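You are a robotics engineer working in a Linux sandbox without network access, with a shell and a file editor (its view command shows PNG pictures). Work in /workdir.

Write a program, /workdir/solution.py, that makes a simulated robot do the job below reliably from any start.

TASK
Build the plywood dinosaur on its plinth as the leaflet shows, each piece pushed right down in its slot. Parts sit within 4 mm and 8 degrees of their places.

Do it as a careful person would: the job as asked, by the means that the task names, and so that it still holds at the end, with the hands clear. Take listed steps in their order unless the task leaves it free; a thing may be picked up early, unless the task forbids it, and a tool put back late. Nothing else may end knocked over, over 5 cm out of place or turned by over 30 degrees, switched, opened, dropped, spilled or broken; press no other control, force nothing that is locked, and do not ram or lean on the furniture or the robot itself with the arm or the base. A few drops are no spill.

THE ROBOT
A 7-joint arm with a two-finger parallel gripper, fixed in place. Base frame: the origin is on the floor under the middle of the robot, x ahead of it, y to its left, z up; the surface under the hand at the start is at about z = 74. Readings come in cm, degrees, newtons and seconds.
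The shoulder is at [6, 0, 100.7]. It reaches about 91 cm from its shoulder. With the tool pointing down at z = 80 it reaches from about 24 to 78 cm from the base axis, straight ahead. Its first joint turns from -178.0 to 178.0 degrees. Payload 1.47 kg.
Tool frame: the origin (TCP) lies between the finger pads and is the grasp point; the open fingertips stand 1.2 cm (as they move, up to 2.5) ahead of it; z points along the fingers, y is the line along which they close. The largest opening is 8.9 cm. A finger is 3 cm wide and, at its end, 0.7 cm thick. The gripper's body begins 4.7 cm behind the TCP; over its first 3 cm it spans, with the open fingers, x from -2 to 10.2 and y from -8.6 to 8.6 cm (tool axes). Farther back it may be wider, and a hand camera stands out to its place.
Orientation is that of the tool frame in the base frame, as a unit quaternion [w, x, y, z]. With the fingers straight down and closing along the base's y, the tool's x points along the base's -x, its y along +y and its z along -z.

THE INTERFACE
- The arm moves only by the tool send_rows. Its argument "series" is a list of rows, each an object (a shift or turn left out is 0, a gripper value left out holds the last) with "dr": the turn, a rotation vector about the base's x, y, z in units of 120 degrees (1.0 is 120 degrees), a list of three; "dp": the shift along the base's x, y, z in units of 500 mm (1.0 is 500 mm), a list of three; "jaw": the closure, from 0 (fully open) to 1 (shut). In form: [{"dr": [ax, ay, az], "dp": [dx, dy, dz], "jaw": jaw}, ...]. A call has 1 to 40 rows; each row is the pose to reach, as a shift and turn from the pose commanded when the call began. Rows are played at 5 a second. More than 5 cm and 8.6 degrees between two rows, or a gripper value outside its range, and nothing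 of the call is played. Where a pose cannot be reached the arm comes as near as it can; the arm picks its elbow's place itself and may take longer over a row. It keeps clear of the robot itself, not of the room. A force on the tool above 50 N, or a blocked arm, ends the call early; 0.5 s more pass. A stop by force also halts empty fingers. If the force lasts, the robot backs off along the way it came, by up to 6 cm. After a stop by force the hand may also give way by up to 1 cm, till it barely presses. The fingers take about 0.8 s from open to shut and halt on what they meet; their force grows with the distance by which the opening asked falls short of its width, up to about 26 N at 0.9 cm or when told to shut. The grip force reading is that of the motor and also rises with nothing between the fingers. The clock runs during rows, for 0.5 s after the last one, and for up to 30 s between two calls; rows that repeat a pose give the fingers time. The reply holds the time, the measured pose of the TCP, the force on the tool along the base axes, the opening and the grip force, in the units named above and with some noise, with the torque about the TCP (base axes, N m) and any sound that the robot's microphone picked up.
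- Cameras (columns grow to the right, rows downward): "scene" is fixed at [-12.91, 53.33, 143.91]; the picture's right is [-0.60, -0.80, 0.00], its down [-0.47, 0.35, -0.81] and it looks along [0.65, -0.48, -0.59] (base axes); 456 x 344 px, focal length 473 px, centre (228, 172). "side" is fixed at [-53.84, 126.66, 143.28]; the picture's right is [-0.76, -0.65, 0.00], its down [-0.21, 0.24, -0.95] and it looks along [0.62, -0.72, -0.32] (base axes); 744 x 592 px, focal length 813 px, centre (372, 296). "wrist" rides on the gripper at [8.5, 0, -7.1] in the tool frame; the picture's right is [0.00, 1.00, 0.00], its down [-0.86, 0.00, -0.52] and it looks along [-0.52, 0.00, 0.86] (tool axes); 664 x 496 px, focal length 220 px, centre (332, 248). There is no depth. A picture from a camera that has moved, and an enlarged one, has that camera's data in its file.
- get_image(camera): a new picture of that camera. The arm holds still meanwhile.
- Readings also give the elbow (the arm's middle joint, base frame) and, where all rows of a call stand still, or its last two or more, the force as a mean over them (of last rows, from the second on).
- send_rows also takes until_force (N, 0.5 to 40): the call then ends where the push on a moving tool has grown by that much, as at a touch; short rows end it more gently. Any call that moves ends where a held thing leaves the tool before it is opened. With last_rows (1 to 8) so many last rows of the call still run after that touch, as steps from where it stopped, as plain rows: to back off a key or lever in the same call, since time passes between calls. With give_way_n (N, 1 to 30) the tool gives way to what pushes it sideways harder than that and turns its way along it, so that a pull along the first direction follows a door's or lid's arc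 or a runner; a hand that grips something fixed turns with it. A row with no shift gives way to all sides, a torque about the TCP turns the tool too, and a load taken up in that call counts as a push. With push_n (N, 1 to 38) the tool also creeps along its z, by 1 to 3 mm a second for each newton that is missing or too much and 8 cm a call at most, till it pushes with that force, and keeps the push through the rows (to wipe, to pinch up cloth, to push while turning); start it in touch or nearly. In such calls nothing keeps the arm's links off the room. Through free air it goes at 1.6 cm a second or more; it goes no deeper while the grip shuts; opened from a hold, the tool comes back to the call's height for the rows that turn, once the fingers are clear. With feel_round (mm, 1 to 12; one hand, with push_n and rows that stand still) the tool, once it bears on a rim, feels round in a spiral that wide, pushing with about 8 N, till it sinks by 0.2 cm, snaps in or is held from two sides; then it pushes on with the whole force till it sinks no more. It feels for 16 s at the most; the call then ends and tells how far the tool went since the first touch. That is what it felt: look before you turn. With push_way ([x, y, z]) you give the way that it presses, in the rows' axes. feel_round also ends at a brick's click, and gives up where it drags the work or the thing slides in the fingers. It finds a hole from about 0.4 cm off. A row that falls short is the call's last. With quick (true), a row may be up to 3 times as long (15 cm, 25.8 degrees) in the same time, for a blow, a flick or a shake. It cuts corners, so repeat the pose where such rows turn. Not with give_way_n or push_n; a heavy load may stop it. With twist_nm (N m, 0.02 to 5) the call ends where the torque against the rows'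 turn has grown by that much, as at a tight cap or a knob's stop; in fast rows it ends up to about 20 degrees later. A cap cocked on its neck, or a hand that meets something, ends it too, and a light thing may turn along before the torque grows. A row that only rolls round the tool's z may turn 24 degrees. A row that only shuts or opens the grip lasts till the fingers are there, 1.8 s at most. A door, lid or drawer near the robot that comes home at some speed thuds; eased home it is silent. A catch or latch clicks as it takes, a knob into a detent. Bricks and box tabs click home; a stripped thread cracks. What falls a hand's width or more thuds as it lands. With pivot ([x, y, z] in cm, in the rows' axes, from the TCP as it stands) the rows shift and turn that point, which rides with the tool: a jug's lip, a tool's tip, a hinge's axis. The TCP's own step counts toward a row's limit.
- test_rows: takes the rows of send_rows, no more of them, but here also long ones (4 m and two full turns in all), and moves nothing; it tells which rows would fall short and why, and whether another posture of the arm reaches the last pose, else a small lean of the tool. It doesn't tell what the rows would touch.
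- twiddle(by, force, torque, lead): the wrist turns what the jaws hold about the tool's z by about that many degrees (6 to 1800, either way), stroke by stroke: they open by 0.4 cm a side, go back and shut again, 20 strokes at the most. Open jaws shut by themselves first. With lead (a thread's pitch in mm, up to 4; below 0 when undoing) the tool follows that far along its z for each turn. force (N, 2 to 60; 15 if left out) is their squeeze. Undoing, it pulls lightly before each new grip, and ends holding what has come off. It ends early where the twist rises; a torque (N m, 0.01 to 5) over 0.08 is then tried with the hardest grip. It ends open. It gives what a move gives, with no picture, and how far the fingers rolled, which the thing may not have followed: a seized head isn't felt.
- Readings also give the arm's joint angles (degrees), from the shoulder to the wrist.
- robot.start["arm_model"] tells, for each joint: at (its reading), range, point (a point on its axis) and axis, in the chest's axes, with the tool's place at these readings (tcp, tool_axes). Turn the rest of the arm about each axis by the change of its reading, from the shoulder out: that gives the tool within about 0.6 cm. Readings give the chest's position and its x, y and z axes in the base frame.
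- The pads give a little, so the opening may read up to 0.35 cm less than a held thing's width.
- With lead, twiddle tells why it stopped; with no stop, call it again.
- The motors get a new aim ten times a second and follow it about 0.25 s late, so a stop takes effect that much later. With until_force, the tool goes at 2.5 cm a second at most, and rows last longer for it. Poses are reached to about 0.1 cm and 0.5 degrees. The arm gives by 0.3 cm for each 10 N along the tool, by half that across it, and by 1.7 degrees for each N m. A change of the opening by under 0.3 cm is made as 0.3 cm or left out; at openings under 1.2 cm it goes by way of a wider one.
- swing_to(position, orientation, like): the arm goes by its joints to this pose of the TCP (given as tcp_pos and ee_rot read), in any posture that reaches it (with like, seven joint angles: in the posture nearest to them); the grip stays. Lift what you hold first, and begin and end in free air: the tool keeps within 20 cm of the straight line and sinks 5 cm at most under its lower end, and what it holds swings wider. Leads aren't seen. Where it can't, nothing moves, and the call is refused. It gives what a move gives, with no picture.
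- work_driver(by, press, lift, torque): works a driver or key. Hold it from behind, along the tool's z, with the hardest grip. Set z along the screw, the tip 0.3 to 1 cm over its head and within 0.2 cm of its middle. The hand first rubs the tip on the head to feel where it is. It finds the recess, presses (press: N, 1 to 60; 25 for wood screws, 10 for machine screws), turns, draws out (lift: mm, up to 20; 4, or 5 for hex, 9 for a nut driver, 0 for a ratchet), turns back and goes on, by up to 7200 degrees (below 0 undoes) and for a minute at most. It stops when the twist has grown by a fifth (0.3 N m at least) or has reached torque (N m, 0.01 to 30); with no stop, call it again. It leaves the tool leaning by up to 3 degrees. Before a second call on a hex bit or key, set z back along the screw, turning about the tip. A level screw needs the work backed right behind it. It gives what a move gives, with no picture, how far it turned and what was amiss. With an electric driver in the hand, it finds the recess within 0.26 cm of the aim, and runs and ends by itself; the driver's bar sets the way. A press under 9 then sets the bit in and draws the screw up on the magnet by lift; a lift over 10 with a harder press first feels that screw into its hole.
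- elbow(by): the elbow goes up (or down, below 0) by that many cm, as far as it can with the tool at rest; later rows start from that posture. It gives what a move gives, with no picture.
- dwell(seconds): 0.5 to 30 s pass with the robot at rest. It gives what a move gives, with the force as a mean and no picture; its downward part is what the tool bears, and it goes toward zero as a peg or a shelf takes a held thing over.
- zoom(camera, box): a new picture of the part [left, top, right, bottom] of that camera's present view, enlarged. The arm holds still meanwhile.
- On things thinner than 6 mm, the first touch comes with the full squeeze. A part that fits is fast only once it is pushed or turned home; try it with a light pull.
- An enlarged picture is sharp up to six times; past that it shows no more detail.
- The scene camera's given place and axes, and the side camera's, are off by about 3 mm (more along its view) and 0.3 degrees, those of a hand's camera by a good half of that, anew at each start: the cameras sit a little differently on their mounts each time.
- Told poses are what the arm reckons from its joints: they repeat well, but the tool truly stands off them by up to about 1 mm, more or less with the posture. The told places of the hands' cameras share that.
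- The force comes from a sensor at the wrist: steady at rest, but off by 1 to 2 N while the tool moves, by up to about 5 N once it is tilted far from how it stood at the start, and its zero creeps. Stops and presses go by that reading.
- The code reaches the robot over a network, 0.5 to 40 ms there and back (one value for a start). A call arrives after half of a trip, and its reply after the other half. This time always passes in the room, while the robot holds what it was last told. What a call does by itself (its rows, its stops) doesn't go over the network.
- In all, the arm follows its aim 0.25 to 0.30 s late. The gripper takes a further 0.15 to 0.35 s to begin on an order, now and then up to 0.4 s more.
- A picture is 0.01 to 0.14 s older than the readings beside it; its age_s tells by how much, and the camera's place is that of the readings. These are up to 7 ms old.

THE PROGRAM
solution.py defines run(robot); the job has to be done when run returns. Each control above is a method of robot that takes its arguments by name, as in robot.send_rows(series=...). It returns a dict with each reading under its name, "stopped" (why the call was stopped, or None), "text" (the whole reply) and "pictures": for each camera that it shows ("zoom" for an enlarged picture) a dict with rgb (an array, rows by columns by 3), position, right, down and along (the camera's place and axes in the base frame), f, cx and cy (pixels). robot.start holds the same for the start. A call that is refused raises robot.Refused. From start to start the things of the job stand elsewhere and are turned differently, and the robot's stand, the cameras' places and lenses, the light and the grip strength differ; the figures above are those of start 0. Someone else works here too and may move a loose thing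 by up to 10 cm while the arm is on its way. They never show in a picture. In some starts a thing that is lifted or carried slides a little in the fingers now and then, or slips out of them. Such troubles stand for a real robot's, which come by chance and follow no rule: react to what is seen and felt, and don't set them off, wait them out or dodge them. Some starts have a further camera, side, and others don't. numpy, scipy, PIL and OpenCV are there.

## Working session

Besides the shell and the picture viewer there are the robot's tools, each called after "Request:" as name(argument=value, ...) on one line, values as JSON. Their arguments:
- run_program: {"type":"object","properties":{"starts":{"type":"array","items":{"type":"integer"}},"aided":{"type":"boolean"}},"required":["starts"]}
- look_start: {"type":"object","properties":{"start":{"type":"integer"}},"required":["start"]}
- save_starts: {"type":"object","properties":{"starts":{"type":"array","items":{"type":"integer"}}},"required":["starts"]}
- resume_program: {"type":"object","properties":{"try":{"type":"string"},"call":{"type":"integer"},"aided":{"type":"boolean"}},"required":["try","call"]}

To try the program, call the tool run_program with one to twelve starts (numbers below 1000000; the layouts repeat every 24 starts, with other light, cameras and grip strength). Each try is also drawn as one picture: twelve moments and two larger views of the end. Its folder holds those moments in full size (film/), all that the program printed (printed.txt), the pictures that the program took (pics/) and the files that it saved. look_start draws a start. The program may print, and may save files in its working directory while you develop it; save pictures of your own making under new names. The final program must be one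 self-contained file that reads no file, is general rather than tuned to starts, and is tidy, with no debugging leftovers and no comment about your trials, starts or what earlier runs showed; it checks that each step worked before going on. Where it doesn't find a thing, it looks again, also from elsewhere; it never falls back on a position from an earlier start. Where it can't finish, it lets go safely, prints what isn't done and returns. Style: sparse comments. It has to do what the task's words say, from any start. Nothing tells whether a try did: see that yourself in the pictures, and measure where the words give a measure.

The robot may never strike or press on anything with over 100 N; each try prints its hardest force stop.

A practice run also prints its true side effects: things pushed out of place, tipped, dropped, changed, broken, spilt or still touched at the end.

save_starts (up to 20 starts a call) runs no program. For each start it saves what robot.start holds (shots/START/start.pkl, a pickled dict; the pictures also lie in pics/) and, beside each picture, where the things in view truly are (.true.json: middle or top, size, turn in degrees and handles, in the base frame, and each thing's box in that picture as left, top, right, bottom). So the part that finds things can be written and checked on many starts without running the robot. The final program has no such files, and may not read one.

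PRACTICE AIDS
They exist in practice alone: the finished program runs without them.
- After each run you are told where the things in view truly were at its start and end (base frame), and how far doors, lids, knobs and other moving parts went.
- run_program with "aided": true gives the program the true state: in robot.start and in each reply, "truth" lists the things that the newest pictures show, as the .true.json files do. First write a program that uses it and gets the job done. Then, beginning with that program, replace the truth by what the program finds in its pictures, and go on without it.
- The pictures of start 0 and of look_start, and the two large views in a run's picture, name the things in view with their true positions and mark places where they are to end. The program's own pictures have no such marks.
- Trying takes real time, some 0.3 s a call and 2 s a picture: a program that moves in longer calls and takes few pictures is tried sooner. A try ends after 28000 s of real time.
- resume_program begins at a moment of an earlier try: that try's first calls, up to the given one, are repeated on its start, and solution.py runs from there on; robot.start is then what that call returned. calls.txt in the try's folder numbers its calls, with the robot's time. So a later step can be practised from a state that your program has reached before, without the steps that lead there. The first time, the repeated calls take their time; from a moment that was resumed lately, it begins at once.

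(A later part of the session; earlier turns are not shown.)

```bash
cd /workdir && cat src/k_plan.py src/ka_rescue.py; cat debugger.py
```

```text
# ---------------------------------------------------------------- thinking ahead

LEEWAY = 4.2
AWKWARD = 6.0


def opening(piece):
    return piece.shape.thick + 2.0


class Planner(Scene):
    def relief(self, without):
        return Relief([b for b in self.bodies if not set(without) & set(b.chain())], self.bodies[0].middle, self.floor)

    def strain(self, poses, rise):
        """The arm's strain; infinite, too, where the wrist would leave the kit's space, which is known to be free."""
        leaflet = [apply(b.world, b.shape.corners)[:, :2] for b in self.bodies if b.name == 'leaflet']
        free = self.within(poses[:, :3, 3] - WRIST_BACK * poses[:, :3, 2], 5, [self.arm.shoulder[:2], *leaflet])
        inward = -np.sum(poses[:, :2, 2] * unit(poses[:, :2, 3] - self.arm.shoulder[:2]), 1)
        return np.where(free, self.arm.strain(poses, rise) + 4 * np.maximum(inward - 0.17, 0), np.inf)

    def plan(self, piece, goals, push_x=0.0, moving=None):
        """The cheapest grasp that suits the piece's place and one of the goals: cost, grasp, goal's number."""
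        costs, poses = grasps(piece.shape, push_x)
        costs = costs + self.strain(piece.world @ poses, 9.5) / 2
        totals = np.array([costs + self.strain(T @ poses, 7) for T in goals])
        here = Relief([b for b in self.bodies if b is not piece], piece.middle, self.floor)
        there = self.relief([moving or piece])

        def test(k, i):
            free = here.admits(piece.world @ poses[i], opening(piece))
            free[free] = there.admits(np.array(goals)[k[free]] @ poses[i[free]], piece.shape.thick + 1.2)
            return free

        best = cheapest(totals, test)
        return (totals[best], poses[best[1]], best[0]) if best else (np.inf, None, 0)

    def overhung(self, piece):
        """Whether something stands in the way of lifting the piece straight up."""
        relief = self.relief([self.root(piece)])
        return not relief.clears(piece.world[None], piece.shape.face_points(0.4)[:, :3], self.floor + 2.3)[0]

    def way_out(self, piece):
        """The shortest level shift after which the held piece can rise freely."""
        shifts = np.array([at(*apply(at(yaw=a), [r / 2, 0, 0])) for r in range(13) for a in range(0, 360, 20)])
        relief = self.relief([piece])
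        free = relief.clears(shifts @ piece.world, piece.shape.face_points(0.4)[:, :3], self.floor + 2.3)
        free[1:] &= relief.admits(shifts[1:] @ self.arm.pose, self.arm.width, finger_tip(self.arm.width))
        return shifts[np.argmax(free), :3, 3]

    def spares(self, seat):
        return [b for b in self.bodies if b.name == seat.kind and all(s.piece is not b for s in self.seats)]

    def choose(self, seat):
        """The piece that is easiest to bring to a seat: cost, piece, grasp and the turn at the seat."""
        options = []
        for piece in [seat.piece] if seat.piece else self.spares(seat):
            goals = [seat.world @ at(yaw=turn) for turn in seat.turns]
            cost, G, k = (np.inf, None, 0) if piece.loose else self.plan(piece, goals, seat.push_x)
            options.append((cost + 10 * self.overhung(piece), piece, G, seat.turns[k]))
        return min(options, key=lambda o: o[0])

    def rehearse(self, rack):
        """Builds the rest in thought; gives the cost of the most awkward grasp at this rack."""
        saved = [(b, b.parent, b.local) for b in self.bodies]
        empty = [seat for seat in self.seats if seat.piece is None]
        worst = 0.0
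        for seat in empty:
            piece = self.spares(seat)[0]
            if self.root(piece) is rack:
                cost, piece = self.choose(seat)[:2]
                worst = max(worst, min(cost, 20))
            seat.piece, piece.parent, piece.local = piece, seat.base.piece, seat.local
        for seat in empty:
            seat.piece = None
        for body, parent, local in saved:
            body.parent, body.local = parent, local
        return worst

    def free_to_slide(self, roots, shift):
        points = np.vstack([apply(b.world, b.shape.face_points(0.5)[:, :3]) for r in roots for b in self.family(r)])
        steps = np.array([at(*shift * k) for k in (0.5, 1)])
        return self.relief(roots).clears(steps, points, self.floor + 0.1).all()

    def best_shift(self, rack):
        """What to slide and by how much, within the rack's leeway, so that all its pieces can be had."""
        best = (self.rehearse(rack) - 0.7, [], None)
        debug('rehearsed', rack.name, '%.1f' % (best[0] + 0.7))
        if best[0] < AWKWARD - 0.7:
            return best[1:]
        head = [b for b in self.bodies if b.name == 'head' and b.parent is self.table]
        inward = heading(self.arm.shoulder - rack.middle)
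        aside = rack.middle - self.bodies[0].middle
        before = rack.local
        for far, angle in itertools.product((LEEWAY, 0.7 * LEEWAY), sorted(range(-100, 101, 20), key=abs)):
            shift = (self.origins[rack] - rack.middle + apply(at(yaw=inward + angle), [far, 0, 0])) * [1, 1, 0]
            roots = [rack] if self.free_to_slide([rack], shift) else head + [rack]
            if best[0] < 4.5 or (abs(angle) > 50 and shift @ aside < 0) or not self.free_to_slide(roots, shift):
                continue
            rack.local = moved(before, shift)
            cost = self.rehearse(rack) + 0.5 * (len(roots) - 1)
            rack.local = before
            if cost < best[0]:
                best = (cost, roots, shift)
        debug('best shift', '%.1f' % best[0], [r.name for r in best[1]], best[2])
        return best[1:]

    def handle(self, root, shift):
        """The piece and grasp by which a group is best slid."""
        options = []
        for piece in self.family(root)[1:] or [root]:
            cost, G, _ = self.plan(piece, [moved(piece.world, shift)], moving=root)
            lever = abs(np.cross(piece.middle - root.middle, unit(shift))[2])
            options.append((cost + 0.3 * lever + 20 * self.overhung(piece), piece, G))
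        return min(options, key=lambda o: o[0])[1:]


# ---------------------------------------------------------------- plans for a piece that has fallen

def about(point, turn):
    return pose(point, turn) @ pose(-np.array(point))


class Scoop:
    """A pinch for which the lower finger first slips under the piece's edge and tips it up by an angle.
    All poses are the hand's, in the frame that it would have if it simply gripped the piece where it lies."""

    def __init__(self, pinch, angle, side, thick):
        self.pinch, self.angle = pinch, angle
        deep, a = TIP - pinch.near, np.radians(angle)
        self.width = thick / np.cos(a) + deep * np.tan(a) + (0.9 if angle else 1.6)
        drop = 0.9 * (self.width - thick) / 2 if angle else 0
        turn = (side * angle, 0, 0)
        self.under = about((0, -side * thick / 2, pinch.near), turn) @ at(y=side * drop)
        self.ready = at(z=-deep * np.cos(a) - 0.6) @ self.under
        self.raised = about((0, -side * thick / 2, pinch.far), turn)


class Rescuer(Planner):
    def seatable(self, piece, seat):
        """For each pinch, the cost of seating the piece with it, and the turn at the seat."""
        options = pinches(piece.shape)
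        poses = np.array([p.G for p in options])
        costs = np.array([p.cost_at(seat) for p in options]) + [
            self.strain(seat.world @ at(yaw=turn) @ poses, 7) for turn in seat.turns]
        there = self.relief([piece])
        for cost, turn in zip(costs, seat.turns):
            i = np.flatnonzero(np.isfinite(cost))
            cost[i[~there.admits(seat.world @ at(yaw=turn) @ poses[i] @ at(z=0.3), piece.shape.thick + 1.2)]] = np.inf
        return costs.min(0), np.array(seat.turns)[costs.argmin(0)]

    def scoopable(self, relief, scoop, frames):
        """The strain of a scoop at each of the frames, infinite where the hand has no room."""
        stages = [frames @ S for S in (scoop.under, scoop.ready, scoop.raised)]
        strain = self.strain(stages[0], 12) + np.where(stages[0][:, 2, 2] < -0.55, 0, np.inf)
        for poses in stages:
            i = np.flatnonzero(np.isfinite(strain))
            strain[i[~relief.admits(poses[i], scoop.width, TIP - 0.15, True)]] = np.inf
        return strain

    def best_scoop(self, piece, costs):
        """The best way to get the piece between the pads from where it lies: cost, scoop, the pinch's number."""
        options, relief = pinches(piece.shape), self.relief([piece])
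        frames = piece.world @ np.array([p.G for p in options])
        slope = np.degrees(np.arcsin(np.abs(frames[:, 2, 1]).clip(0, 1)))
        angles = np.array([0, 15, 25, 35, 45, 52])[:, None]
        steep = -frames[:, 2, 2] * np.cos(np.radians(angles)) + np.abs(frames[:, 2, 1]) * np.sin(np.radians(angles))
        totals = costs + [p.cost for p in options] + angles / 30 + np.maximum(angles - 35, 0) / 8 + 3 * (1 - steep)
        totals[(steep < 0.55) | ((angles > 0) & (slope < 40)) | ((angles > 25) & (piece.shape.thick > 1))] = np.inf
        best = (np.inf, None, 0)
        for k, i in zip(*np.unravel_index(np.argsort(totals, axis=None)[:2500], totals.shape)):
            if totals[k, i] >= best[0]:
                break
            scoop = Scoop(options[i], angles[k, 0], np.sign(frames[i, 2, 1]), piece.shape.thick)
            cost = totals[k, i] + self.scoopable(relief, scoop, frames[i:i + 1])[0]
            if cost < best[0]:
                best = (cost, scoop, i)
        return best

    def berths(self, piece, pinch, side, relief):
        """Places where the piece can lie on a base with the pinch's edge sticking out, ready to be scooped:
        cost, the piece's pose and the base. side tells which finger is the upper one."""
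        shape, found = piece.shape, []
        jut = min(pinch.centre - pinch.near - 0.6, 3.4)
        lying = pose((0, 0, shape.thick / 2), (0, 90, 0)) @ at(z=-jut - pinch.near, yaw=side * 90)
        points = apply(inv(pinch.G), shape.face_points(0.3)[:, :3] * [1, 0, 1])
        for base, quarter in itertools.product(self.bases() if jut > 1.15 else [], range(4)):
            depth, length = base.shape.high[:2][::(-1) ** quarter]
            edge = base.world @ at(z=base.shape.high[2], yaw=90 * quarter) @ at(-depth)
            along = np.arange(-(length // 1) + 1, length // 1)
            frames = np.array([edge @ at(y=y) @ lying for y in along])
            strain = np.minimum(*[extra + self.scoopable(relief, Scoop(pinch, angle, side, shape.thick), frames)
                                  for angle, extra in ((35, 0), (45, 1.2))])
            for y, F, cost in zip(along, frames, strain):
                p = apply(at(y=y) @ lying, points)
                borne = p[(p[:, 0] > 0) & (p[:, 0] < 2 * depth) & (np.abs(p[:, 1]) < length), :2]
                if np.isfinite(cost) and len(borne) > 9 and relief.clears(F[None], points, self.floor)[0]:
                    hull = cv2.convexHull(np.float32(borne))
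                    margin = cv2.pointPolygonTest(hull, tuple(p.mean(0)[:2]), True)
                    if margin > 0.3 and borne[:, 0].max() > p[:, 0].max() - 0.7:
                        lean = F[:3, 2] @ unit((F[:3, 3] - self.arm.shoulder) * [1, 1, 0])
                        found.append((cost - 0.5 * lean + 0.3 / margin + 0.03 * abs(y), F @ inv(pinch.G), base))
        return found

    def claspable(self, relief, hands, width):
        """The strain of a clasp at each of the hand's poses, infinite where it has no room."""
        strain = self.strain(hands, 11) + np.where(hands[:, 2, 2] < -0.6, 0, np.inf)
        for poses in (hands, hands @ at(z=-2.5)):
            i = np.flatnonzero(np.isfinite(strain))
            strain[i[~relief.admits(poses[i], min(width + 1.4, 8.9), finger_tip(width) - 0.55, True)]] = np.inf
        return strain

    def holds(self, piece, relief, whim):
        """The clasps that suit a piece where it lies, cheapest first: cost, width, grasp."""
        found = [(cost + whim * self.rng.random() + self.claspable(relief, piece.world @ G[None], width)[0], width, G)
                 for cost, width, both in clasps(piece.shape) for G in [both[int(piece.world[2, 1] < 0)]]]
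        return sorted([h for h in found if np.isfinite(h[0])], key=lambda h: h[0])

    def best_carry(self, relief, holds, places, costs, limit=np.inf):
        """The cheapest pair of a clasp and a place, if any is under the limit: cost, width, grasp, place's number."""
        best = None
        for cost, width, G in holds:
            if len(places) and cost + min(costs) < limit:
                totals = cost + self.claspable(relief, np.array(places) @ G, width) + costs
                if totals.min() < limit:
                    limit = totals.min()
                    best = (limit, width, G, np.argmin(totals))
        return best

    def best_berth(self, piece, costs, whim):
        """The best way to carry a lying piece by its rim to a berth: cost, width, grasp, the piece's pose, base."""
        relief, options = self.relief([piece]), pinches(piece.shape)
        holds = self.holds(piece, relief, whim)
        costs = costs + [p.cost if p.near > 1 else np.inf for p in options]
        best = (np.inf,)
        for k in np.argsort(costs)[:200]:
            if not holds or costs[k] + holds[0][0] + 0.5 >= best[0]:
                break
            berths = self.berths(piece, options[k], np.sign(piece.world[2, 1] * options[k].G[1, 1]), relief)
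            carry = self.best_carry(relief, holds, [b[1] for b in berths], [costs[k] + b[0] for b in berths], best[0])
            if carry:
                best = carry[:3] + berths[carry[3]][1:]
        return best

    def clearings(self, piece, relief, attitudes):
        """Poses among the bases where a piece can be set down in one of some attitudes with room round it,
        and their costs."""
        square = np.ones((17, 17), np.uint8)
        even = cv2.dilate(relief.fine, square) - cv2.erode(relief.fine, square) < 0.1
        room = np.where(relief.fine < self.floor + 0.3, relief.room(self.floor + 0.3), relief.room(self.floor + 2.3))
        i, j = 8 * np.array(np.nonzero((even & (room > 2))[::8, ::8]))
        spots = np.c_[relief.corner + relief.CELL * np.c_[i, j], relief.fine[i, j]]
        out = (spots - self.arm.shoulder) * [1, 1, 0]
        prices = 30 / (room[i, j].clip(0, 12) + 1) + np.abs(np.linalg.norm(out, axis=1) - 50) / 6
        prices[~self.within(spots, -2)] = np.inf
        poses, costs = [], []
        points = piece.shape.face_points(0.4)[:, :3]
        for R in attitudes:
            p = apply(R, points)
            rest = at(*-p.mean(0)[:2], -p[:, 2].min()) @ R
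            for k, yaw in itertools.product(np.argsort(prices)[:40], range(0, 360, 30)):
                poses.append(at(*spots[k], yaw) @ rest)
                costs.append(prices[k] + 0.7 * poses[-1][:3, 2] @ unit(out[k]))
        poses = np.array(poses)
        return poses, np.where(relief.under(moved(poses, 0.15 * UP), points, relief.near), costs, np.inf)

    def best_clearing(self, piece, whim):
        """The best way to carry a lying piece by its rim into the open, if any: width, grasp, the piece's pose.
        A piece that is thick enough is stood up there."""
        relief = self.relief([piece])
        holds = self.holds(piece, relief, whim)
        for R in [np.eye(4)] * (piece.shape.thick > 1) + [pose(turn=(90 * np.sign(piece.world[2, 1]), 0, 0))]:
            places, costs = self.clearings(piece, relief, [R])
            carry = self.best_carry(relief, holds, places, costs + whim * self.rng.random(len(costs)))
            if carry:
                return carry[1], carry[2], places[carry[3]]

    def tipping(self, piece, G):
        """The hand's pose in the open from which a pinched piece sinks onto its face when let go, if any."""
        relief = self.relief([piece])
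        places, costs = self.clearings(piece, relief, [pose(turn=(a, 0, 0)) @ DOWN @ inv(G) for a in (42, -42)])
        hands = places @ G
        best = cheapest(costs + self.strain(hands, 11), lambda i: relief.admits(hands[i], piece.shape.thick + 1.2))
        return hands[best] if best else None

    def best_drag(self, piece, whim):
        """The best way to get a piece nearer to the open with the closed fingertips, if any. They press on it,
        or push where it stands upright. Gives the hand's pose at the touch, the shift, and whether they press."""
        relief, T = self.relief([piece]), piece.world
        p = piece.shape.face_points(0.5)
        points, normals = apply(T, p[:, :3]), p[:, 3:] @ T[:3, :3].T
        low, centre = points[:, 2].min(), points.mean(0)
        ground = Relief([b for b in self.bodies if b is not piece and self.around(b, 0)[:, 2].min() < low + 1],
                        centre, self.floor)
        shifts = np.array([apply(at(yaw=a), [r, 0, 0]) for r in (2, 4, 8) for a in range(0, 360, 20)])
        steps = shifts[:, None] * np.array([0.25, 0.5, 0.75, 1])[:, None]
        crowd = sum(cv2.GaussianBlur(np.clip(relief.fine - base, 0, top), (0, 0), wide / relief.CELL)
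                    for base, top, wide in ((self.floor + 2, 12, 5), (low, 2, 2)))
        gains = crowd[relief.cells(centre)] - crowd[relief.cells(centre + shifts)]
        bumps = ground.fine[ground.cells(points + steps[:, :, None])] > points[:, 2] + 0.3
        gains[(bumps.mean(2).max(1) > 0.06) | ~self.within(centre + shifts, 5)] = 0
        touched = np.flatnonzero((normals[:, 2] > 0.7) | ((normals[:, 2] > -0.3) & (points[:, 2] > low + 1.5)))
        touched = self.rng.permutation(touched)[:50]
        tips = np.array([at(yaw=a) @ pose(turn=(0, lean, 0)) @ at(*edge, yaw=roll) @ DOWN @ at(z=-TIP)
                         for a in range(0, 360, 30) for lean in (0, 15, 30, 45) for roll in range(0, 360, 90)
                         for edge in [(-(0.7 if roll % 180 else 1.6) * (lean > 0), 0, 0)]])
        i, j = [k.ravel() for k in np.meshgrid(touched, np.arange(len(tips)))]
        presses = normals[i, 2] > 0.7
        hands = moved(tips[j], points[i] + 2 * normals[i] * ~presses[:, None])
        strain = self.strain(hands, 11) + 5 * (1 + hands[:, 2, 2])
        k = np.flatnonzero(np.isfinite(strain))
        k = k[relief.admits(hands[k], 0)]
        i, presses, hands = i[k], presses[k], hands[k]
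        lever = (points[i] - centre)[:, None] * [1, 1, 0]
        costs = (strain[k, None] + np.abs(np.cross(lever, unit(shifts))[..., 2]) - 0.5 * np.sum(lever * unit(shifts), 2)
                 + np.where(gains > 0.03, 1 / np.maximum(gains, 0.03), np.inf))
        level = ground.fine[ground.cells(points[i, None] + shifts)] > ground.fine[ground.cells(points[i, None])] - 0.5
        costs[~np.where(presses[:, None], level, normals[i] @ shifts.T < -3)] = np.inf

        def test(h, s):
            return np.all([relief.admits(moved(hands[h], step), 0) for step in steps[s].transpose(1, 0, 2)], 0)

        best = cheapest(costs + whim * self.rng.random(costs.shape), test)
        debug('drags', len(k), int((gains > 0.03).sum()), best and (costs[best], gains[best[1]]))
        return best and (hands[best[0]], shifts[best[1]], presses[best[0]])




# ---- dev only
import pickle as _pk, time as _tm, os as _os
np.set_printoptions(precision=2, suppress=True, linewidth=220)
_LOG = open('log.txt', 'w'); _N = [0]
def _overlay(v, bodies):
    g = 175 / max(np.quantile(v.rgb, .9), 20)
    im = np.clip(v.rgb[:, :, ::-1] * g, 0, 255).astype('u1').copy()
    e = Edges(v, bodies, bodies, 3, 6.0)
    if len(e.points):
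        pl, st = e.peaks(); ok = ((np.abs(pl) < 1.3) & (st > .42)).any(1)
        for p, o in zip(e.pixels, ok):
            cv2.circle(im, tuple(np.round(p * 8).astype(int)), 8, (0, 255, 0) if o else (255, 0, 255), -1, cv2.LINE_AA, 3)
    return cv2.resize(im, (int(im.shape[1] * 400 / im.shape[0]), 400), interpolation=cv2.INTER_AREA)
import sys as _sys; _sys.path.insert(0, '/workdir'); import dumper as _du
np.set_printoptions(legacy='1.25')
_TXT = open('texts.txt', 'w')
def debug(*a, show=None, dump=None, text=None):
    tag = ''
    if text:
        print(text.replace('\n', ' | '), file=_TXT, flush=True)
    if dump:
        _du.dump(dump, 'd%03d.pk' % (_N[0] + 1), globals())
        if not a: return
    if show:
        _N[0] += 1; tag = '[%03d]' % _N[0]
        cv2.imwrite('o%03d.jpg' % _N[0], np.hstack([_overlay(v, show[1]) for v in show[0]]))
    print('%5d' % _CALLS[0], *a, tag, file=_LOG, flush=True)
def scores(job, views, piece, root):
    return np.array([[f([v], b, job.bodies) for v in views] for b in ([piece], job.family(root)) for f in (match, colour_match)]).ravel()
_CALLS = [0]; _NOSIDE = False
class _Counted:
    def __init__(self, robot): self._r = robot
    def __getattr__(self, k):
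        v = getattr(self._r, k)
        if k == 'start' and _NOSIDE: return {**v, 'pictures': {c: p for c, p in v['pictures'].items() if c != 'side'}}
        if k in ('start', 'Refused') or not callable(v): return v
        def f(*a, **kw):
            _CALLS[0] += 1
            return v(*a, **kw)
        return f
_run = run
def run(robot): _run(_Counted(robot))
def _resume(robot, path):
    things = _du.load(path, globals()); job = things[0]
    job.arm.robot = job.eyes.robot = _Counted(robot)
    job.arm.note(job.arm.robot.dwell(seconds=0.5)); job.arm.settle()
    return things
def _snap(job, point, r=7, cams=('scene', 'side')):
    pts = point + r * np.vstack([np.eye(3), -np.eye(3)])
    debug('snap', show=([job.eyes.zoom(c, pts) for c in cams], job.bodies))
```

```bash
cd /workdir && cat dev.py t24.py om.py sd.py sm.py; grep -n "hunted\|FOUND\|GAVEUP\|DROP" runs/038_start178/log.txt | head -40; ls runs | tail -12; df -h /workdir | tail -1
```

```text
import glob,pickle,sys
exec(''.join(open(f).read() for f in sorted(glob.glob('/workdir/src/*.py'))))
from mont import mont
np.set_printoptions(precision=2,suppress=True,linewidth=200)
def overlay(v,bodies,others=None,gain=None,k=1,screens=False):
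    g=gain or 170/np.quantile(v.rgb,.9)
    im=cv2.resize(np.clip(v.rgb[:,:,::-1]*g,0,255).astype('u1'),None,fx=k,fy=k,interpolation=cv2.INTER_CUBIC)
    e=Edges(v,bodies,others or bodies,3)
    if len(e.points):
        pl,st=e.peaks(); ok=((np.abs(pl)<1.3)&(st>0)).any(1)
        for p,o in zip(e.pixels,ok): cv2.circle(im,tuple(np.round(((p+.5)*k-.5)*8).astype(int)),6,(0,255,0) if o else (255,0,255),-1,cv2.LINE_AA,3)
    if screens:
        for s,T in v.screens:
            for r in s.edges:
                p,d=v.project(apply(T,[r[:3],r[3:6]]))
                if d.min()>.5: cv2.line(im,*[tuple((q*k).astype(int)) for q in p],(255,255,0),1)
    return im
def tool(p):
    T=np.eye(4);T[:3,:3]=p['R'];T[:3,3]=p['tcp'];return T
def racked(name,T):
    r=Body(name,SHAPES[name],None,T)
    return [r]+[Body(k,SHAPES[k],r,at(x,y,z)) for k,x,y,z in STOCK.get(name,[])]
from tr import truth
def true_groups(T):
    g={}
    by=lambda n:[t for t in T if t['name'].startswith(n)]
    t=by('dinosaur')[0]; g['plinth']=at(*t['centre'][:2],74,t['yaw'])
    t=by('head')[0]; g['head']=at(*t['centre'][:2],74,t['yaw'])@at(1.45)
    t=by('backbone')[0]; g['backbone rack']=at(*t['centre'][:2],74,t['yaw'])@at(-5.6)
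    t=by('large'); g['rib rack']=at(*np.mean([u['centre'][:2] for u in t],0),74,t[0]['yaw'])
    t=by('orange'); g['plate rack']=at(*np.mean([u['centre'][:2] for u in t],0),74,t[0]['yaw'])@at(0,2.75)
    return g
def start_views(i):
    s=pickle.load(open(f'/workdir/shots/{i}/start.pkl','rb')); q=s['ee_rot']
    T=np.eye(4); T[:3,:3]=Rotation.from_quat(q[1:]+q[:1]).as_matrix(); T[:3,3]=s['tcp_pos']
    return {k:View(p,Body(k),hand_screens(T,s['gripper_width'])) for k,p in s['pictures'].items()}

import dumper
def load(run,n): return dumper.load(glob.glob('/workdir/runs/%s*/d%03d.pk'%(run,n))[0],globals())
def debug(*a,**k): pass
"""plans for all fallen-piece cases"""
from dev import *
import re,os,time
src=open('t16.py').read(); exec(src[src.index('def render'):src.index("if __name__")])
def fresh(job):
    for b in job.bodies: b.shape=SHAPES[b.name]
    job.rng=np.random.default_rng(0); return job
def collect():
    import t11
    out=[]
    argv=sys.argv
    for k in range(len(t11.C)+4):
        job,piece,seat,m,_=t11.setup(k)
        if m>.35: dumper.dump((job,piece,seat),'v/cases/old%02d.pk'%k,vars(t11))
def dumps(pat):
    for d in sorted(glob.glob('runs/%s*'%pat)):
        seen=[]
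        for f in sorted(glob.glob(d+'/d*.pk')):
            t=dumper.load(f,globals()); job=t[0]
            for b in job.bodies:
                if b.parent is not None and b.loose and all(np.linalg.norm(b.middle-m)>.7 for m in seen):
                    seen.append(b.middle); seat=[s for s in job.seats if s.piece is None and s.kind==b.name]
                    if seat and not job.family(job.hold): dumper.dump((fresh(job),b,seat[0]),'v/cases/%s_%s_%s_%d.pk'%(d[5:8],d.split('start')[1],f[-6:-3],len(seen)),globals())
def case(n):
    job,piece,seat=dumper.load('v/cases/%s.pk'%n,globals()); return fresh(job),piece,seat
def plan(job,piece,seat):
    costs,turns=job.seatable(piece,seat)
    c,sc,i=job.best_scoop(piece,costs)
    b=job.best_berth(piece,costs,0) if c>5 and piece.shape.thick<1 else (np.inf,)
    if b[0]+3<c: return 'C%.0f'%b[0]
    if sc: return 'S%.0f'%c
    c,sc,_=job.best_scoop(piece,np.array([0 if p.far>TIP+1.8 else np.inf for p in pinches(piece.shape)]))
    home=job.tipping(piece,sc.pinch.G) if sc else None
    carry=job.best_clearing(piece,0) if home is None or abs(piece.world[2,1])>.7 else None
    return ('STAND' if carry[2][2,2]>.9 else 'BRING') if carry else 'TIP' if home is not None else 'NOTIP' if sc else 'STUCK'
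if __name__=='__main__':
    names=sys.argv[1:] or [os.path.basename(f)[:-3] for f in sorted(glob.glob('v/cases/*.pk'))]
    res={}
    for n in names:
        t=time.time(); job,piece,seat=case(n); r=res[n]=plan(job,piece,seat); t=time.time()-t
        if r[1:].isdigit() and t<12: continue
        print(n,piece.name,r,'t%.0f'%t,flush=True)
    print(len(res),sum(r[0]=='S' and r[1:].isdigit() for r in res.values()),sum(r[0]=='C' for r in res.values()))
    pickle.dump(res,open('v/plans.pk','wb'))
"""om.py RUN cols start:n[:firstview[:count]] ..."""
import sys,cv2,numpy as np,glob
ims=[]
for a in sys.argv[3:]:
    s,n,f,c=(a.split(':')+['0','2'][len(a.split(':'))-2:])
    i=cv2.imread('/workdir/runs/%s_start%s/o%03d.jpg'%(sys.argv[1],s,int(n)))
    i=i[:,int(f)*525:(int(f)+int(c))*525]; i=np.pad(i,((0,0),(0,1050-i.shape[1]),(0,0))); cv2.putText(i,a,(5,20),0,.7,(0,0,255),2); ims.append(i)
c=int(sys.argv[2]); ims+=[ims[0]*0]*(-len(ims)%c)
im=np.vstack([np.hstack(ims[i:i+c]) for i in range(0,len(ims),c)]); k=min(1,1500/im.shape[1])
cv2.imwrite('/workdir/v/a.png',cv2.resize(im,None,fx=k,fy=k,interpolation=cv2.INTER_AREA))
"""sd.py RUN: the story of each drop"""
import sys,re,glob,os,numpy as np
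num=lambda s:np.array([float(x) for x in re.findall(r'-?\d*\.\d*(?:e-?\d+)?|-?\d+',s) if re.search(r'\d',x)])
for pat in sys.argv[1:]:
  for d in sorted(glob.glob('/workdir/runs/%s*'%pat)):
    print('==',os.path.basename(d)); out=[]; cur=''
    def flush():
        if any(re.match('SLIP|SCO|CLA|GAVE|TROU|FOUND|MEND|PRESS|DRAG|NOT',o) for o in out): print('  '+cur+':',' '.join(out))
        out.clear()
    for l in open(d+'/log.txt'):
        t=l[:5].strip(); l=l[6:].strip(); v=num(l)
        if l.startswith('====='): flush(); cur=l[6:]
        elif l.startswith('SLIPPED'): out.append('SLIP@'+t)
        elif l.startswith('FOUND'): out.append('FOUND(%.2f z%.1f s%.0f #%d)'%(v[0],v[3]-74,np.degrees(np.arccos(min(1,abs(v[6])))),v[7]))
        elif l.startswith('SCOOP'): out.append('SCOOP%d@%s'%(v[0],t))
        elif l.startswith('CLASP'): out.append('CLASP(%.1f)@%s'%(v[0],t))
        elif l.startswith('deep') and v[0]<-.15 or l.startswith('short'): out.append(l[:10].replace(' ',''))
        elif l.startswith('set down'): out.append('down%.1f'%v[2])
        elif l.startswith('spot') and (np.abs(v[:3]).max()>.3 or np.abs(v[3:6]).max()>4 or v[6:8].mean()<.5): out.append('spot(%.1f,%.0f,%.2f #%d)'%(np.abs(v[:3]).max(),np.abs(v[3:6]).max(),v[6:8].mean(),v[-1]))
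        elif l.startswith('fit hold') and (np.abs(v[:3]).max()>.6 or np.abs(v[3:6]).max()>6): out.append('hold(%.1f,%.0f #%d)'%(np.abs(v[:3]).max(),np.abs(v[3:6]).max(),v[-1]))
        elif l.startswith('play') and not l.endswith('None') and 'until_force' not in l: out.append('STOP(%s)'%l[-60:])
        elif l.startswith('seated'): out.append('OK')
        elif re.match('GAVEUP|TROUBLE',l): out.append(l[:70])
        elif re.match('[A-Z]{3}',l) and not re.match('DROP|ELBOW|UNW',l): out.append(l.split()[0]+'@'+t)
    flush()
"""sm.py RUN... : anomalies only"""
import sys,re,glob,os,numpy as np
num=lambda s:np.array([float(x) for x in re.findall(r'-?\d*\.\d*(?:e-?\d+)?|-?\d+',s) if re.search(r'\d',x)])
for pat in sys.argv[1:]:
  for d in sorted(glob.glob('/workdir/runs/%s*'%pat)):
    L=open(d+'/log.txt').read().split('\n'); out=[]; cur=''; n=0; lowp=1; lowg=1
    for l in L:
        t=l[:5]; l=l[6:].strip()
        if l.startswith('====='): n+=1; cur='%d.%s'%(n,l[6:].split()[0][:4]+l.split()[-1][0]); continue
        if l.startswith('fit hold'):
            v=re.findall(r'\[([^\]]*)\]',l); h,r,p,s=[num(x) for x in v[:4]]; k=len(s)//4
            a=[]
            if np.abs(h[:3]).max()>.25 or np.abs(h[3:]).max()>2: a.append('hold%s'%np.round(h[[0,1,2,4]],1).tolist())
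            if np.abs(r[:3]).max()>.25 or abs(r[3])>1: a.append('root%s'%np.round(r,1).tolist())
            if np.abs(p[:3]).max()>.2 or (np.abs(p[3:]).max()>2 and 'head' not in cur): a.append('piece%s'%np.round(p,1).tolist())
            if s[:2*k].mean()<.52 or s[2*k:3*k].mean()<.55: a.append('low%s'%s.tolist())
            if a: out.append('%s %s #%s'%(cur,' '.join(a),v[-1]))
        elif l.startswith('wiggled'):
            v=num(l); out.append('%s w%.2f@%.2f F%.1f'%(cur,v[0],v[3],v[6]))
        elif l.startswith('check'):
            m=num(l[l.index('['):])
            if m[0]>.15 or m[1]>3.5: out.append('%s %s'%(cur,l))
        elif l.startswith('play'):
            if not l.endswith('None') and 'until_force' not in l: out.append(cur+' '+re.sub(' +',' ',l)[:260])
        elif l.startswith('UNW') or l.startswith('ELBOW') or l.startswith('DROP'): pass
        elif l.startswith('SCOOP'): out.append(cur+' SCOOP '+' '.join(l.split('[')[0].split()[-2:])[:8])
        elif l.startswith('CLASP'): out.append(cur+' CLASP %.1f'%num(l)[0])
        elif l.startswith('SLIPPED'): out.append('\n  '+cur+' SLIP')
        elif l.startswith('FOUND'): v=num(l); out.append('FOUND %.2f z%.1f slope%.0f #%d'%(v[0],v[3]-74,np.degrees(np.arccos(min(1,abs(v[6])))),v[7]))
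        elif l.startswith('deep') and num(l)[0]<-.15 or l.startswith('short'): out.append(l[:11])
        elif l.startswith('spot'):
            v=num(l)
            if np.abs(v[:3]).max()>.25 or np.abs(v[3:6]).max()>3 or v[6:8].mean()<.55: out.append('spot%s #%d'%(np.round(v[:8],1).tolist(),v[-1]))
        elif re.match('[A-Z]{3}|best shift|slid',l): out.append(cur+' '+re.sub(' +',' ',l)[:150])
        if l: cpu=t
    print('==',os.path.basename(d),'steps',n,'calls',cpu,'real %.0f'%(os.path.getmtime(d+'/log.txt')-min(os.path.getmtime(f) for f in glob.glob(d+'/*.jpg')+[d+'/log.txt'])))
    print('; '.join(out))
336:  213 DROP at row 12 of 15 
341:  221   hunted 0.47 [70.15 -8.   75.96] [0.05 0.1  0.99] [045]
345:  229   FOUND 0.69 [70.18 -7.91 76.11] [-0.02 -0.02  1.  ] [046]
416:  286 DROP at row 14 of 17 
421:  294   hunted 0.34 [51.91 20.24 88.19] [-0.78 -0.62  0.02] [057]
425:  302   FOUND 0.72 [51.92 20.25 88.27] [-0.79 -0.62  0.  ] [058]
484:  351 DROP at row 4 of 7 
489:  359   hunted 0.44 [64.44 -2.79 76.16] [-0.09 -0.03  1.  ] [067]
493:  367   FOUND 0.62 [64.44 -2.8  76.06] [ 0. -0. -1.] [068]
512:  386   hunted 0.85 [68.43  7.95 76.19] [ 0.  0. -1.] [070]
516:  394   FOUND 0.68 [68.45  7.87 76.17] [ 0.01  0.   -1.  ] [071]
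538:  415   hunted 0.00 [21.43 59.63 74.39] [-0.03  0.02 -1.  ] [073]
542:  423   FOUND 0.00 [11.73 52.3  77.62] [-0.87 -0.47  0.17] [074]
546:  431   hunted 0.33 [23.51 56.59 74.33] [ 0.03 -0.03  1.  ] [075]
550:  439   FOUND 0.34 [23.63 56.34 74.55] [-0.01 -0.04  1.  ] [076]
554:  447   hunted 0.25 [34.59 20.15 74.36] [-0.05  0.03  1.  ] [077]
558:  455   FOUND 0.59 [34.63 20.17 74.36] [-0.1  -0.01  0.99] [078]
666:  533   FOUND 0.72 [67.8   9.31 76.78] [ 0. -0. -1.] [096]
688:  553   hunted 0.74 [72.15  2.3  76.21] [ 0.15 -0.06 -0.99] [098]
692:  561   FOUND 0.56 [72.1   2.31 76.2 ] [ 0.08 -0.02 -1.  ] [099]
753:  606 GAVEUP the fallen orange plate cannot be gripped where it lies 
790:  634 DROP at row 3 of 6 
795:  642   hunted 0.45 [79.98  3.89 78.67] [-0.79 -0.54 -0.29] [113]
799:  650   FOUND 0.62 [79.99  3.79 78.63] [0.8  0.54 0.27] [114]
038_start148
038_start149
038_start150
038_start175
038_start176
038_start177
038_start178
038_start179
039_start148
039_start149
040_start148
040_start149
/dev/vda        252G   14G   68G  18% /
```

```bash
cd /workdir && sed -n 484,560p runs/038_start178/log.txt | cut -c1-200; python3 om.py 038 1 178:72 178:73:0:2 178:77:0:2 178:78:0:2
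```

```text
  351 DROP at row 4 of 7 
  351 SLIPPED [ 63.52   1.83 101.41] 1.4 
  352 play 6 {} 2.6 off [-0.02 -0.06 -0.11] F [ 0.6 -0.8 -0.4] w 2.6 None 
  356 play 13 {} 2.6 off [ 0.01 -0.03  0.07] F [ 0.5 -0.5 -0.4] w 2.6 None 
  358 play 13 {} 2.6 off [0.01 0.02 0.06] F [ 0.3 -0.4 -0.3] w 2.6 None 
  359   hunted 0.44 [64.44 -2.79 76.16] [-0.09 -0.03  1.  ] [067]
  360 play 3 {} 2.6 off [ 0.02 -0.03 -0.03] F [ 0.5 -0.6 -0.4] w 2.6 None 
  364 play 14 {} 2.6 off [ 0.   -0.02  0.  ] F [ 0.3 -0.4 -0.2] w 2.6 None 
  366 play 12 {} 2.6 off [-0.02  0.01  0.01] F [ 0.5 -0.7 -0.4] w 2.6 None 
  367   FOUND 0.62 [64.44 -2.8  76.06] [ 0. -0. -1.] [068]
  367 rescue inf 2.6518027063113254 
  367 CLASP orange plate 5.58 [-0.   -1.87  2.79] [ 0. -0. -1.] [ 58.5   -2.75  77.87 -45.72  -0.    -0.     0.  ] 
  368 play 6 {} 6.98 off [-0.01  0.02 -0.04] F [ 0.6 -0.6 -0.4] w 6.97 None 
  369 play 20 {'until_force': 4.0} None off [-0.01 -0.   -0.01] F [ 0.7 -0.8 -0.5] w 6.97 None 
  371   either [0.85] 
  371   spot [ 0.01 -0.05 -0.05  0.04  0.06  0.08] [0.96 0.64 0.94 0.89 0.96 0.64 0.94 0.89] [069]
  372 play 2 {} None off [ 0.03 -0.04  0.01] F [ 0.5 -0.8 -0.3] w 6.97 None 
  373 play 4 {'until_force': 3} None off [0.04 0.06 0.04] F [ 0.5 -0.7 -0.2] w 6.97 None 
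  374 play 13 {'until_force': 2} None off [0.03 0.03 0.33] F [ 0.4 -0.7  0.2] w 6.97 stopped in row 11: the force on the tool changed by as much as was asked; the commanded pose now lies on the row's 
  374   deep -0.08419966300142612 
  375 play 2 {} None off [-0.03 -0.    0.02] F [ 0.4 -0.5 -0.4] w 6.97 None 
  376 play 1 {} 0 off [-0.03 -0.    0.01] F [ 0.4 -0.4 -0.3] w 5.6 None 
  377 play 3 {} None off [-0.07 -0.   -0.04] F [ 0.5 -0.6 -0.5] w 5.6 None 
  378 play 31 {} None off [ 33.55 -29.26   0.05] F [ 0.5 -0.8 -0.5] w 4.48 stopped in row 15: the held thing left the tool; the commanded pose is now the measured one 
  378 SLIPPED [ 58.68  22.25 100.21] 4.48 
  379 play 13 {} 2.6 off [ 0.01  0.02 -0.01] F [ 0.6 -0.7 -0.5] w 2.55 None 
  383 play 14 {} 2.6 off [-0.02 -0.05  0.01] F [ 0.4 -0.7 -0.4] w 2.55 None 
  385 play 13 {} 2.6 off [-0.01  0.01  0.  ] F [ 0.6 -0.9 -0.4] w 2.55 None 
  386   hunted 0.85 [68.43  7.95 76.19] [ 0.  0. -1.] [070]
  387 play 6 {} 2.6 off [ 0.03 -0.07 -0.02] F [ 0.5 -0.7 -0.2] w 2.55 None 
  391 play 14 {} 2.6 off [-0.01  0.08  0.  ] F [ 0.7 -0.7 -0.4] w 2.55 None 
  393 play 13 {} 2.6 off [-0.02 -0.01  0.  ] F [ 0.6 -0.6 -0.5] w 2.55 None 
  394   FOUND 0.68 [68.45  7.87 76.17] [ 0.01  0.   -1.  ] [071]
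  394 rescue inf 3.312062197645972 
  394 CLASP orange plate 4.2 [ 0.   -2.07  1.09] [-1. -0. -0.] [ 64.05   6.02  78.27 -48.79   0.    -0.     0.  ] 
  395 play 8 {} 5.6 off [ 0.07  0.04 -0.01] F [ 0.6 -0.7 -0.6] w 5.57 None 
  396 play 20 {'until_force': 4.0} None off [-0.06 -0.03  0.02] F [ 0.5 -0.5 -0.3] w 5.57 None 
  398   either [0.73, 0.68, 0.63] 
  398   spot [ 0.01  0.14 -0.   -0.1  -0.22 -0.02] [0.77 0.46 0.9  0.73 0.77 0.46 0.9  0.73] [072]
  399 play 2 {} None off [-0.01 -0.    0.04] F [ 0.5 -0.4 -0.6] w 5.57 None 
  400 play 4 {'until_force': 3} None off [-0.   -0.   -0.08] F [ 0.8 -0.4 -0.6] w 5.57 None 
  401 play 13 {'until_force': 2} None off [-0.01 -0.01  0.33] F [ 0.6 -0.6  0. ] w 5.57 stopped in row 10: the force on the tool changed by as much as was asked; the commanded pose now lies on the row
  401   deep -0.07821635899248403 
  402 play 2 {} None off [0.07 0.04 0.04] F [ 0.8 -0.5 -0.6] w 5.57 None 
  403 play 1 {} 0 off [0.11 0.08 0.09] F [2.6 1.  1.4] w 4.79 None 
  404 play 3 {} None off [-0.01  0.03 -0.04] F [ 0.6 -0.6 -0.3] w 0.0 None 
  404 WAYOUT [ 0.52 -2.95  0.  ] 
  405 play 8 {'until_force': 3} None off [0.08 0.05 0.01] F [ 0.5 -0.6 -0.2] w 0.0 None 
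  406 play 28 {} None off [0.03 0.   0.01] F [ 0.6 -0.8 -0.3] w 0.0 None 
  407 play 22 {'until_force': 4.0} None off [ 0.03 -0.04  0.02] F [ 0.9 -0.6 -0.2] w 0.0 None 
  407 SLIPPED [26.37 52.66 80.1 ] 0.0 
  408 play 17 {} 2.6 off [-0.06 -0.    0.  ] F [ 0.8 -0.3 -0.2] w 2.6 None 
  412 play 13 {} 2.6 off [ 0.07 -0.02 -0.04] F [ 0.9 -0.8 -0.4] w 2.6 None 
  414 play 13 {} 2.6 off [-0.02  0.03  0.01] F [ 0.9 -0.7 -0.4] w 2.6 None 
  415   hunted 0.00 [21.43 59.63 74.39] [-0.03  0.02 -1.  ] [073]
  416 play 3 {} 2.6 off [ 0.05  0.03 -0.03] F [ 0.6 -0.8 -0.6] w 2.6 None 
  420 play 13 {} 2.6 off [-0.06 -0.    0.03] F [ 1.1 -0.8 -0.6] w 2.6 None 
  422 play 12 {} 2.6 off [-0.04 -0.05  0.03] F [ 0.8 -0.7 -0.4] w 2.6 None 
  423   FOUND 0.00 [11.73 52.3  77.62] [-0.87 -0.47  0.17] [074]
  424 play 5 {} 2.6 off [ 0.08  0.01 -0.06] F [ 1.2 -0.6 -0.7] w 2.6 None 
  428 play 14 {} 2.6 off [-0.04 -0.02  0.04] F [ 1.2 -0.6 -0.6] w 2.6 None 
  430 play 12 {} 2.6 off [-0.02  0.03  0.07] F [ 0.9 -0.4 -0.6] w 2.6 None 
  431   hunted 0.33 [23.51 56.59 74.33] [ 0.03 -0.03  1.  ] [075]
  432 play 2 {} 2.6 off [ 0.01  0.01 -0.09] F [ 1.1 -0.6 -0.5] w 2.6 None 
  436 play 13 {} 2.6 off [ 0.05 -0.01  0.04] F [ 1.  -0.5 -0.6] w 2.6 None 
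  438 play 12 {} 2.6 off [ 0.   -0.04 -0.09] F [ 1.3 -0.2 -0.5] w 2.6 None 
  439   FOUND 0.34 [23.63 56.34 74.55] [-0.01 -0.04  1.  ] [076]
  440 play 12 {} 2.6 off [-0.06  0.02  0.09] F [ 1.  -0.6 -0.7] w 2.6 None 
  444 play 13 {} 2.6 off [ 0.1   0.01 -0.02] F [ 1.3 -0.6 -0.9] w 2.6 None 
  446 play 13 {} 2.6 off [-0.03  0.04  0.02] F [ 1.1 -0.5 -0.4] w 2.6 None 
  447   hunted 0.25 [34.59 20.15 74.36] [-0.05  0.03  1.  ] [077]
  448 play 9 {} 2.6 off [-0.01 -0.04 -0.05] F [ 0.9 -0.5 -0.9] w 2.6 None 
  452 play 14 {} 2.6 off [-0.05 -0.05  0.08] F [ 1.1 -0.3 -0.9] w 2.6 None 
  454 play 13 {} 2.6 off [ 0.06  0.07 -0.04] F [ 0.7 -0.5 -0.9] w 2.6 None 
  455   FOUND 0.59 [34.63 20.17 74.36] [-0.1  -0.01  0.99] [078]
  455 rescue inf inf 
  455 take orange plate [0.  0.  2.7] [ 0. -0. -1.] [ 67.86   3.59  80.04 -60.07  -0.02  -0.     0.  ] 
```

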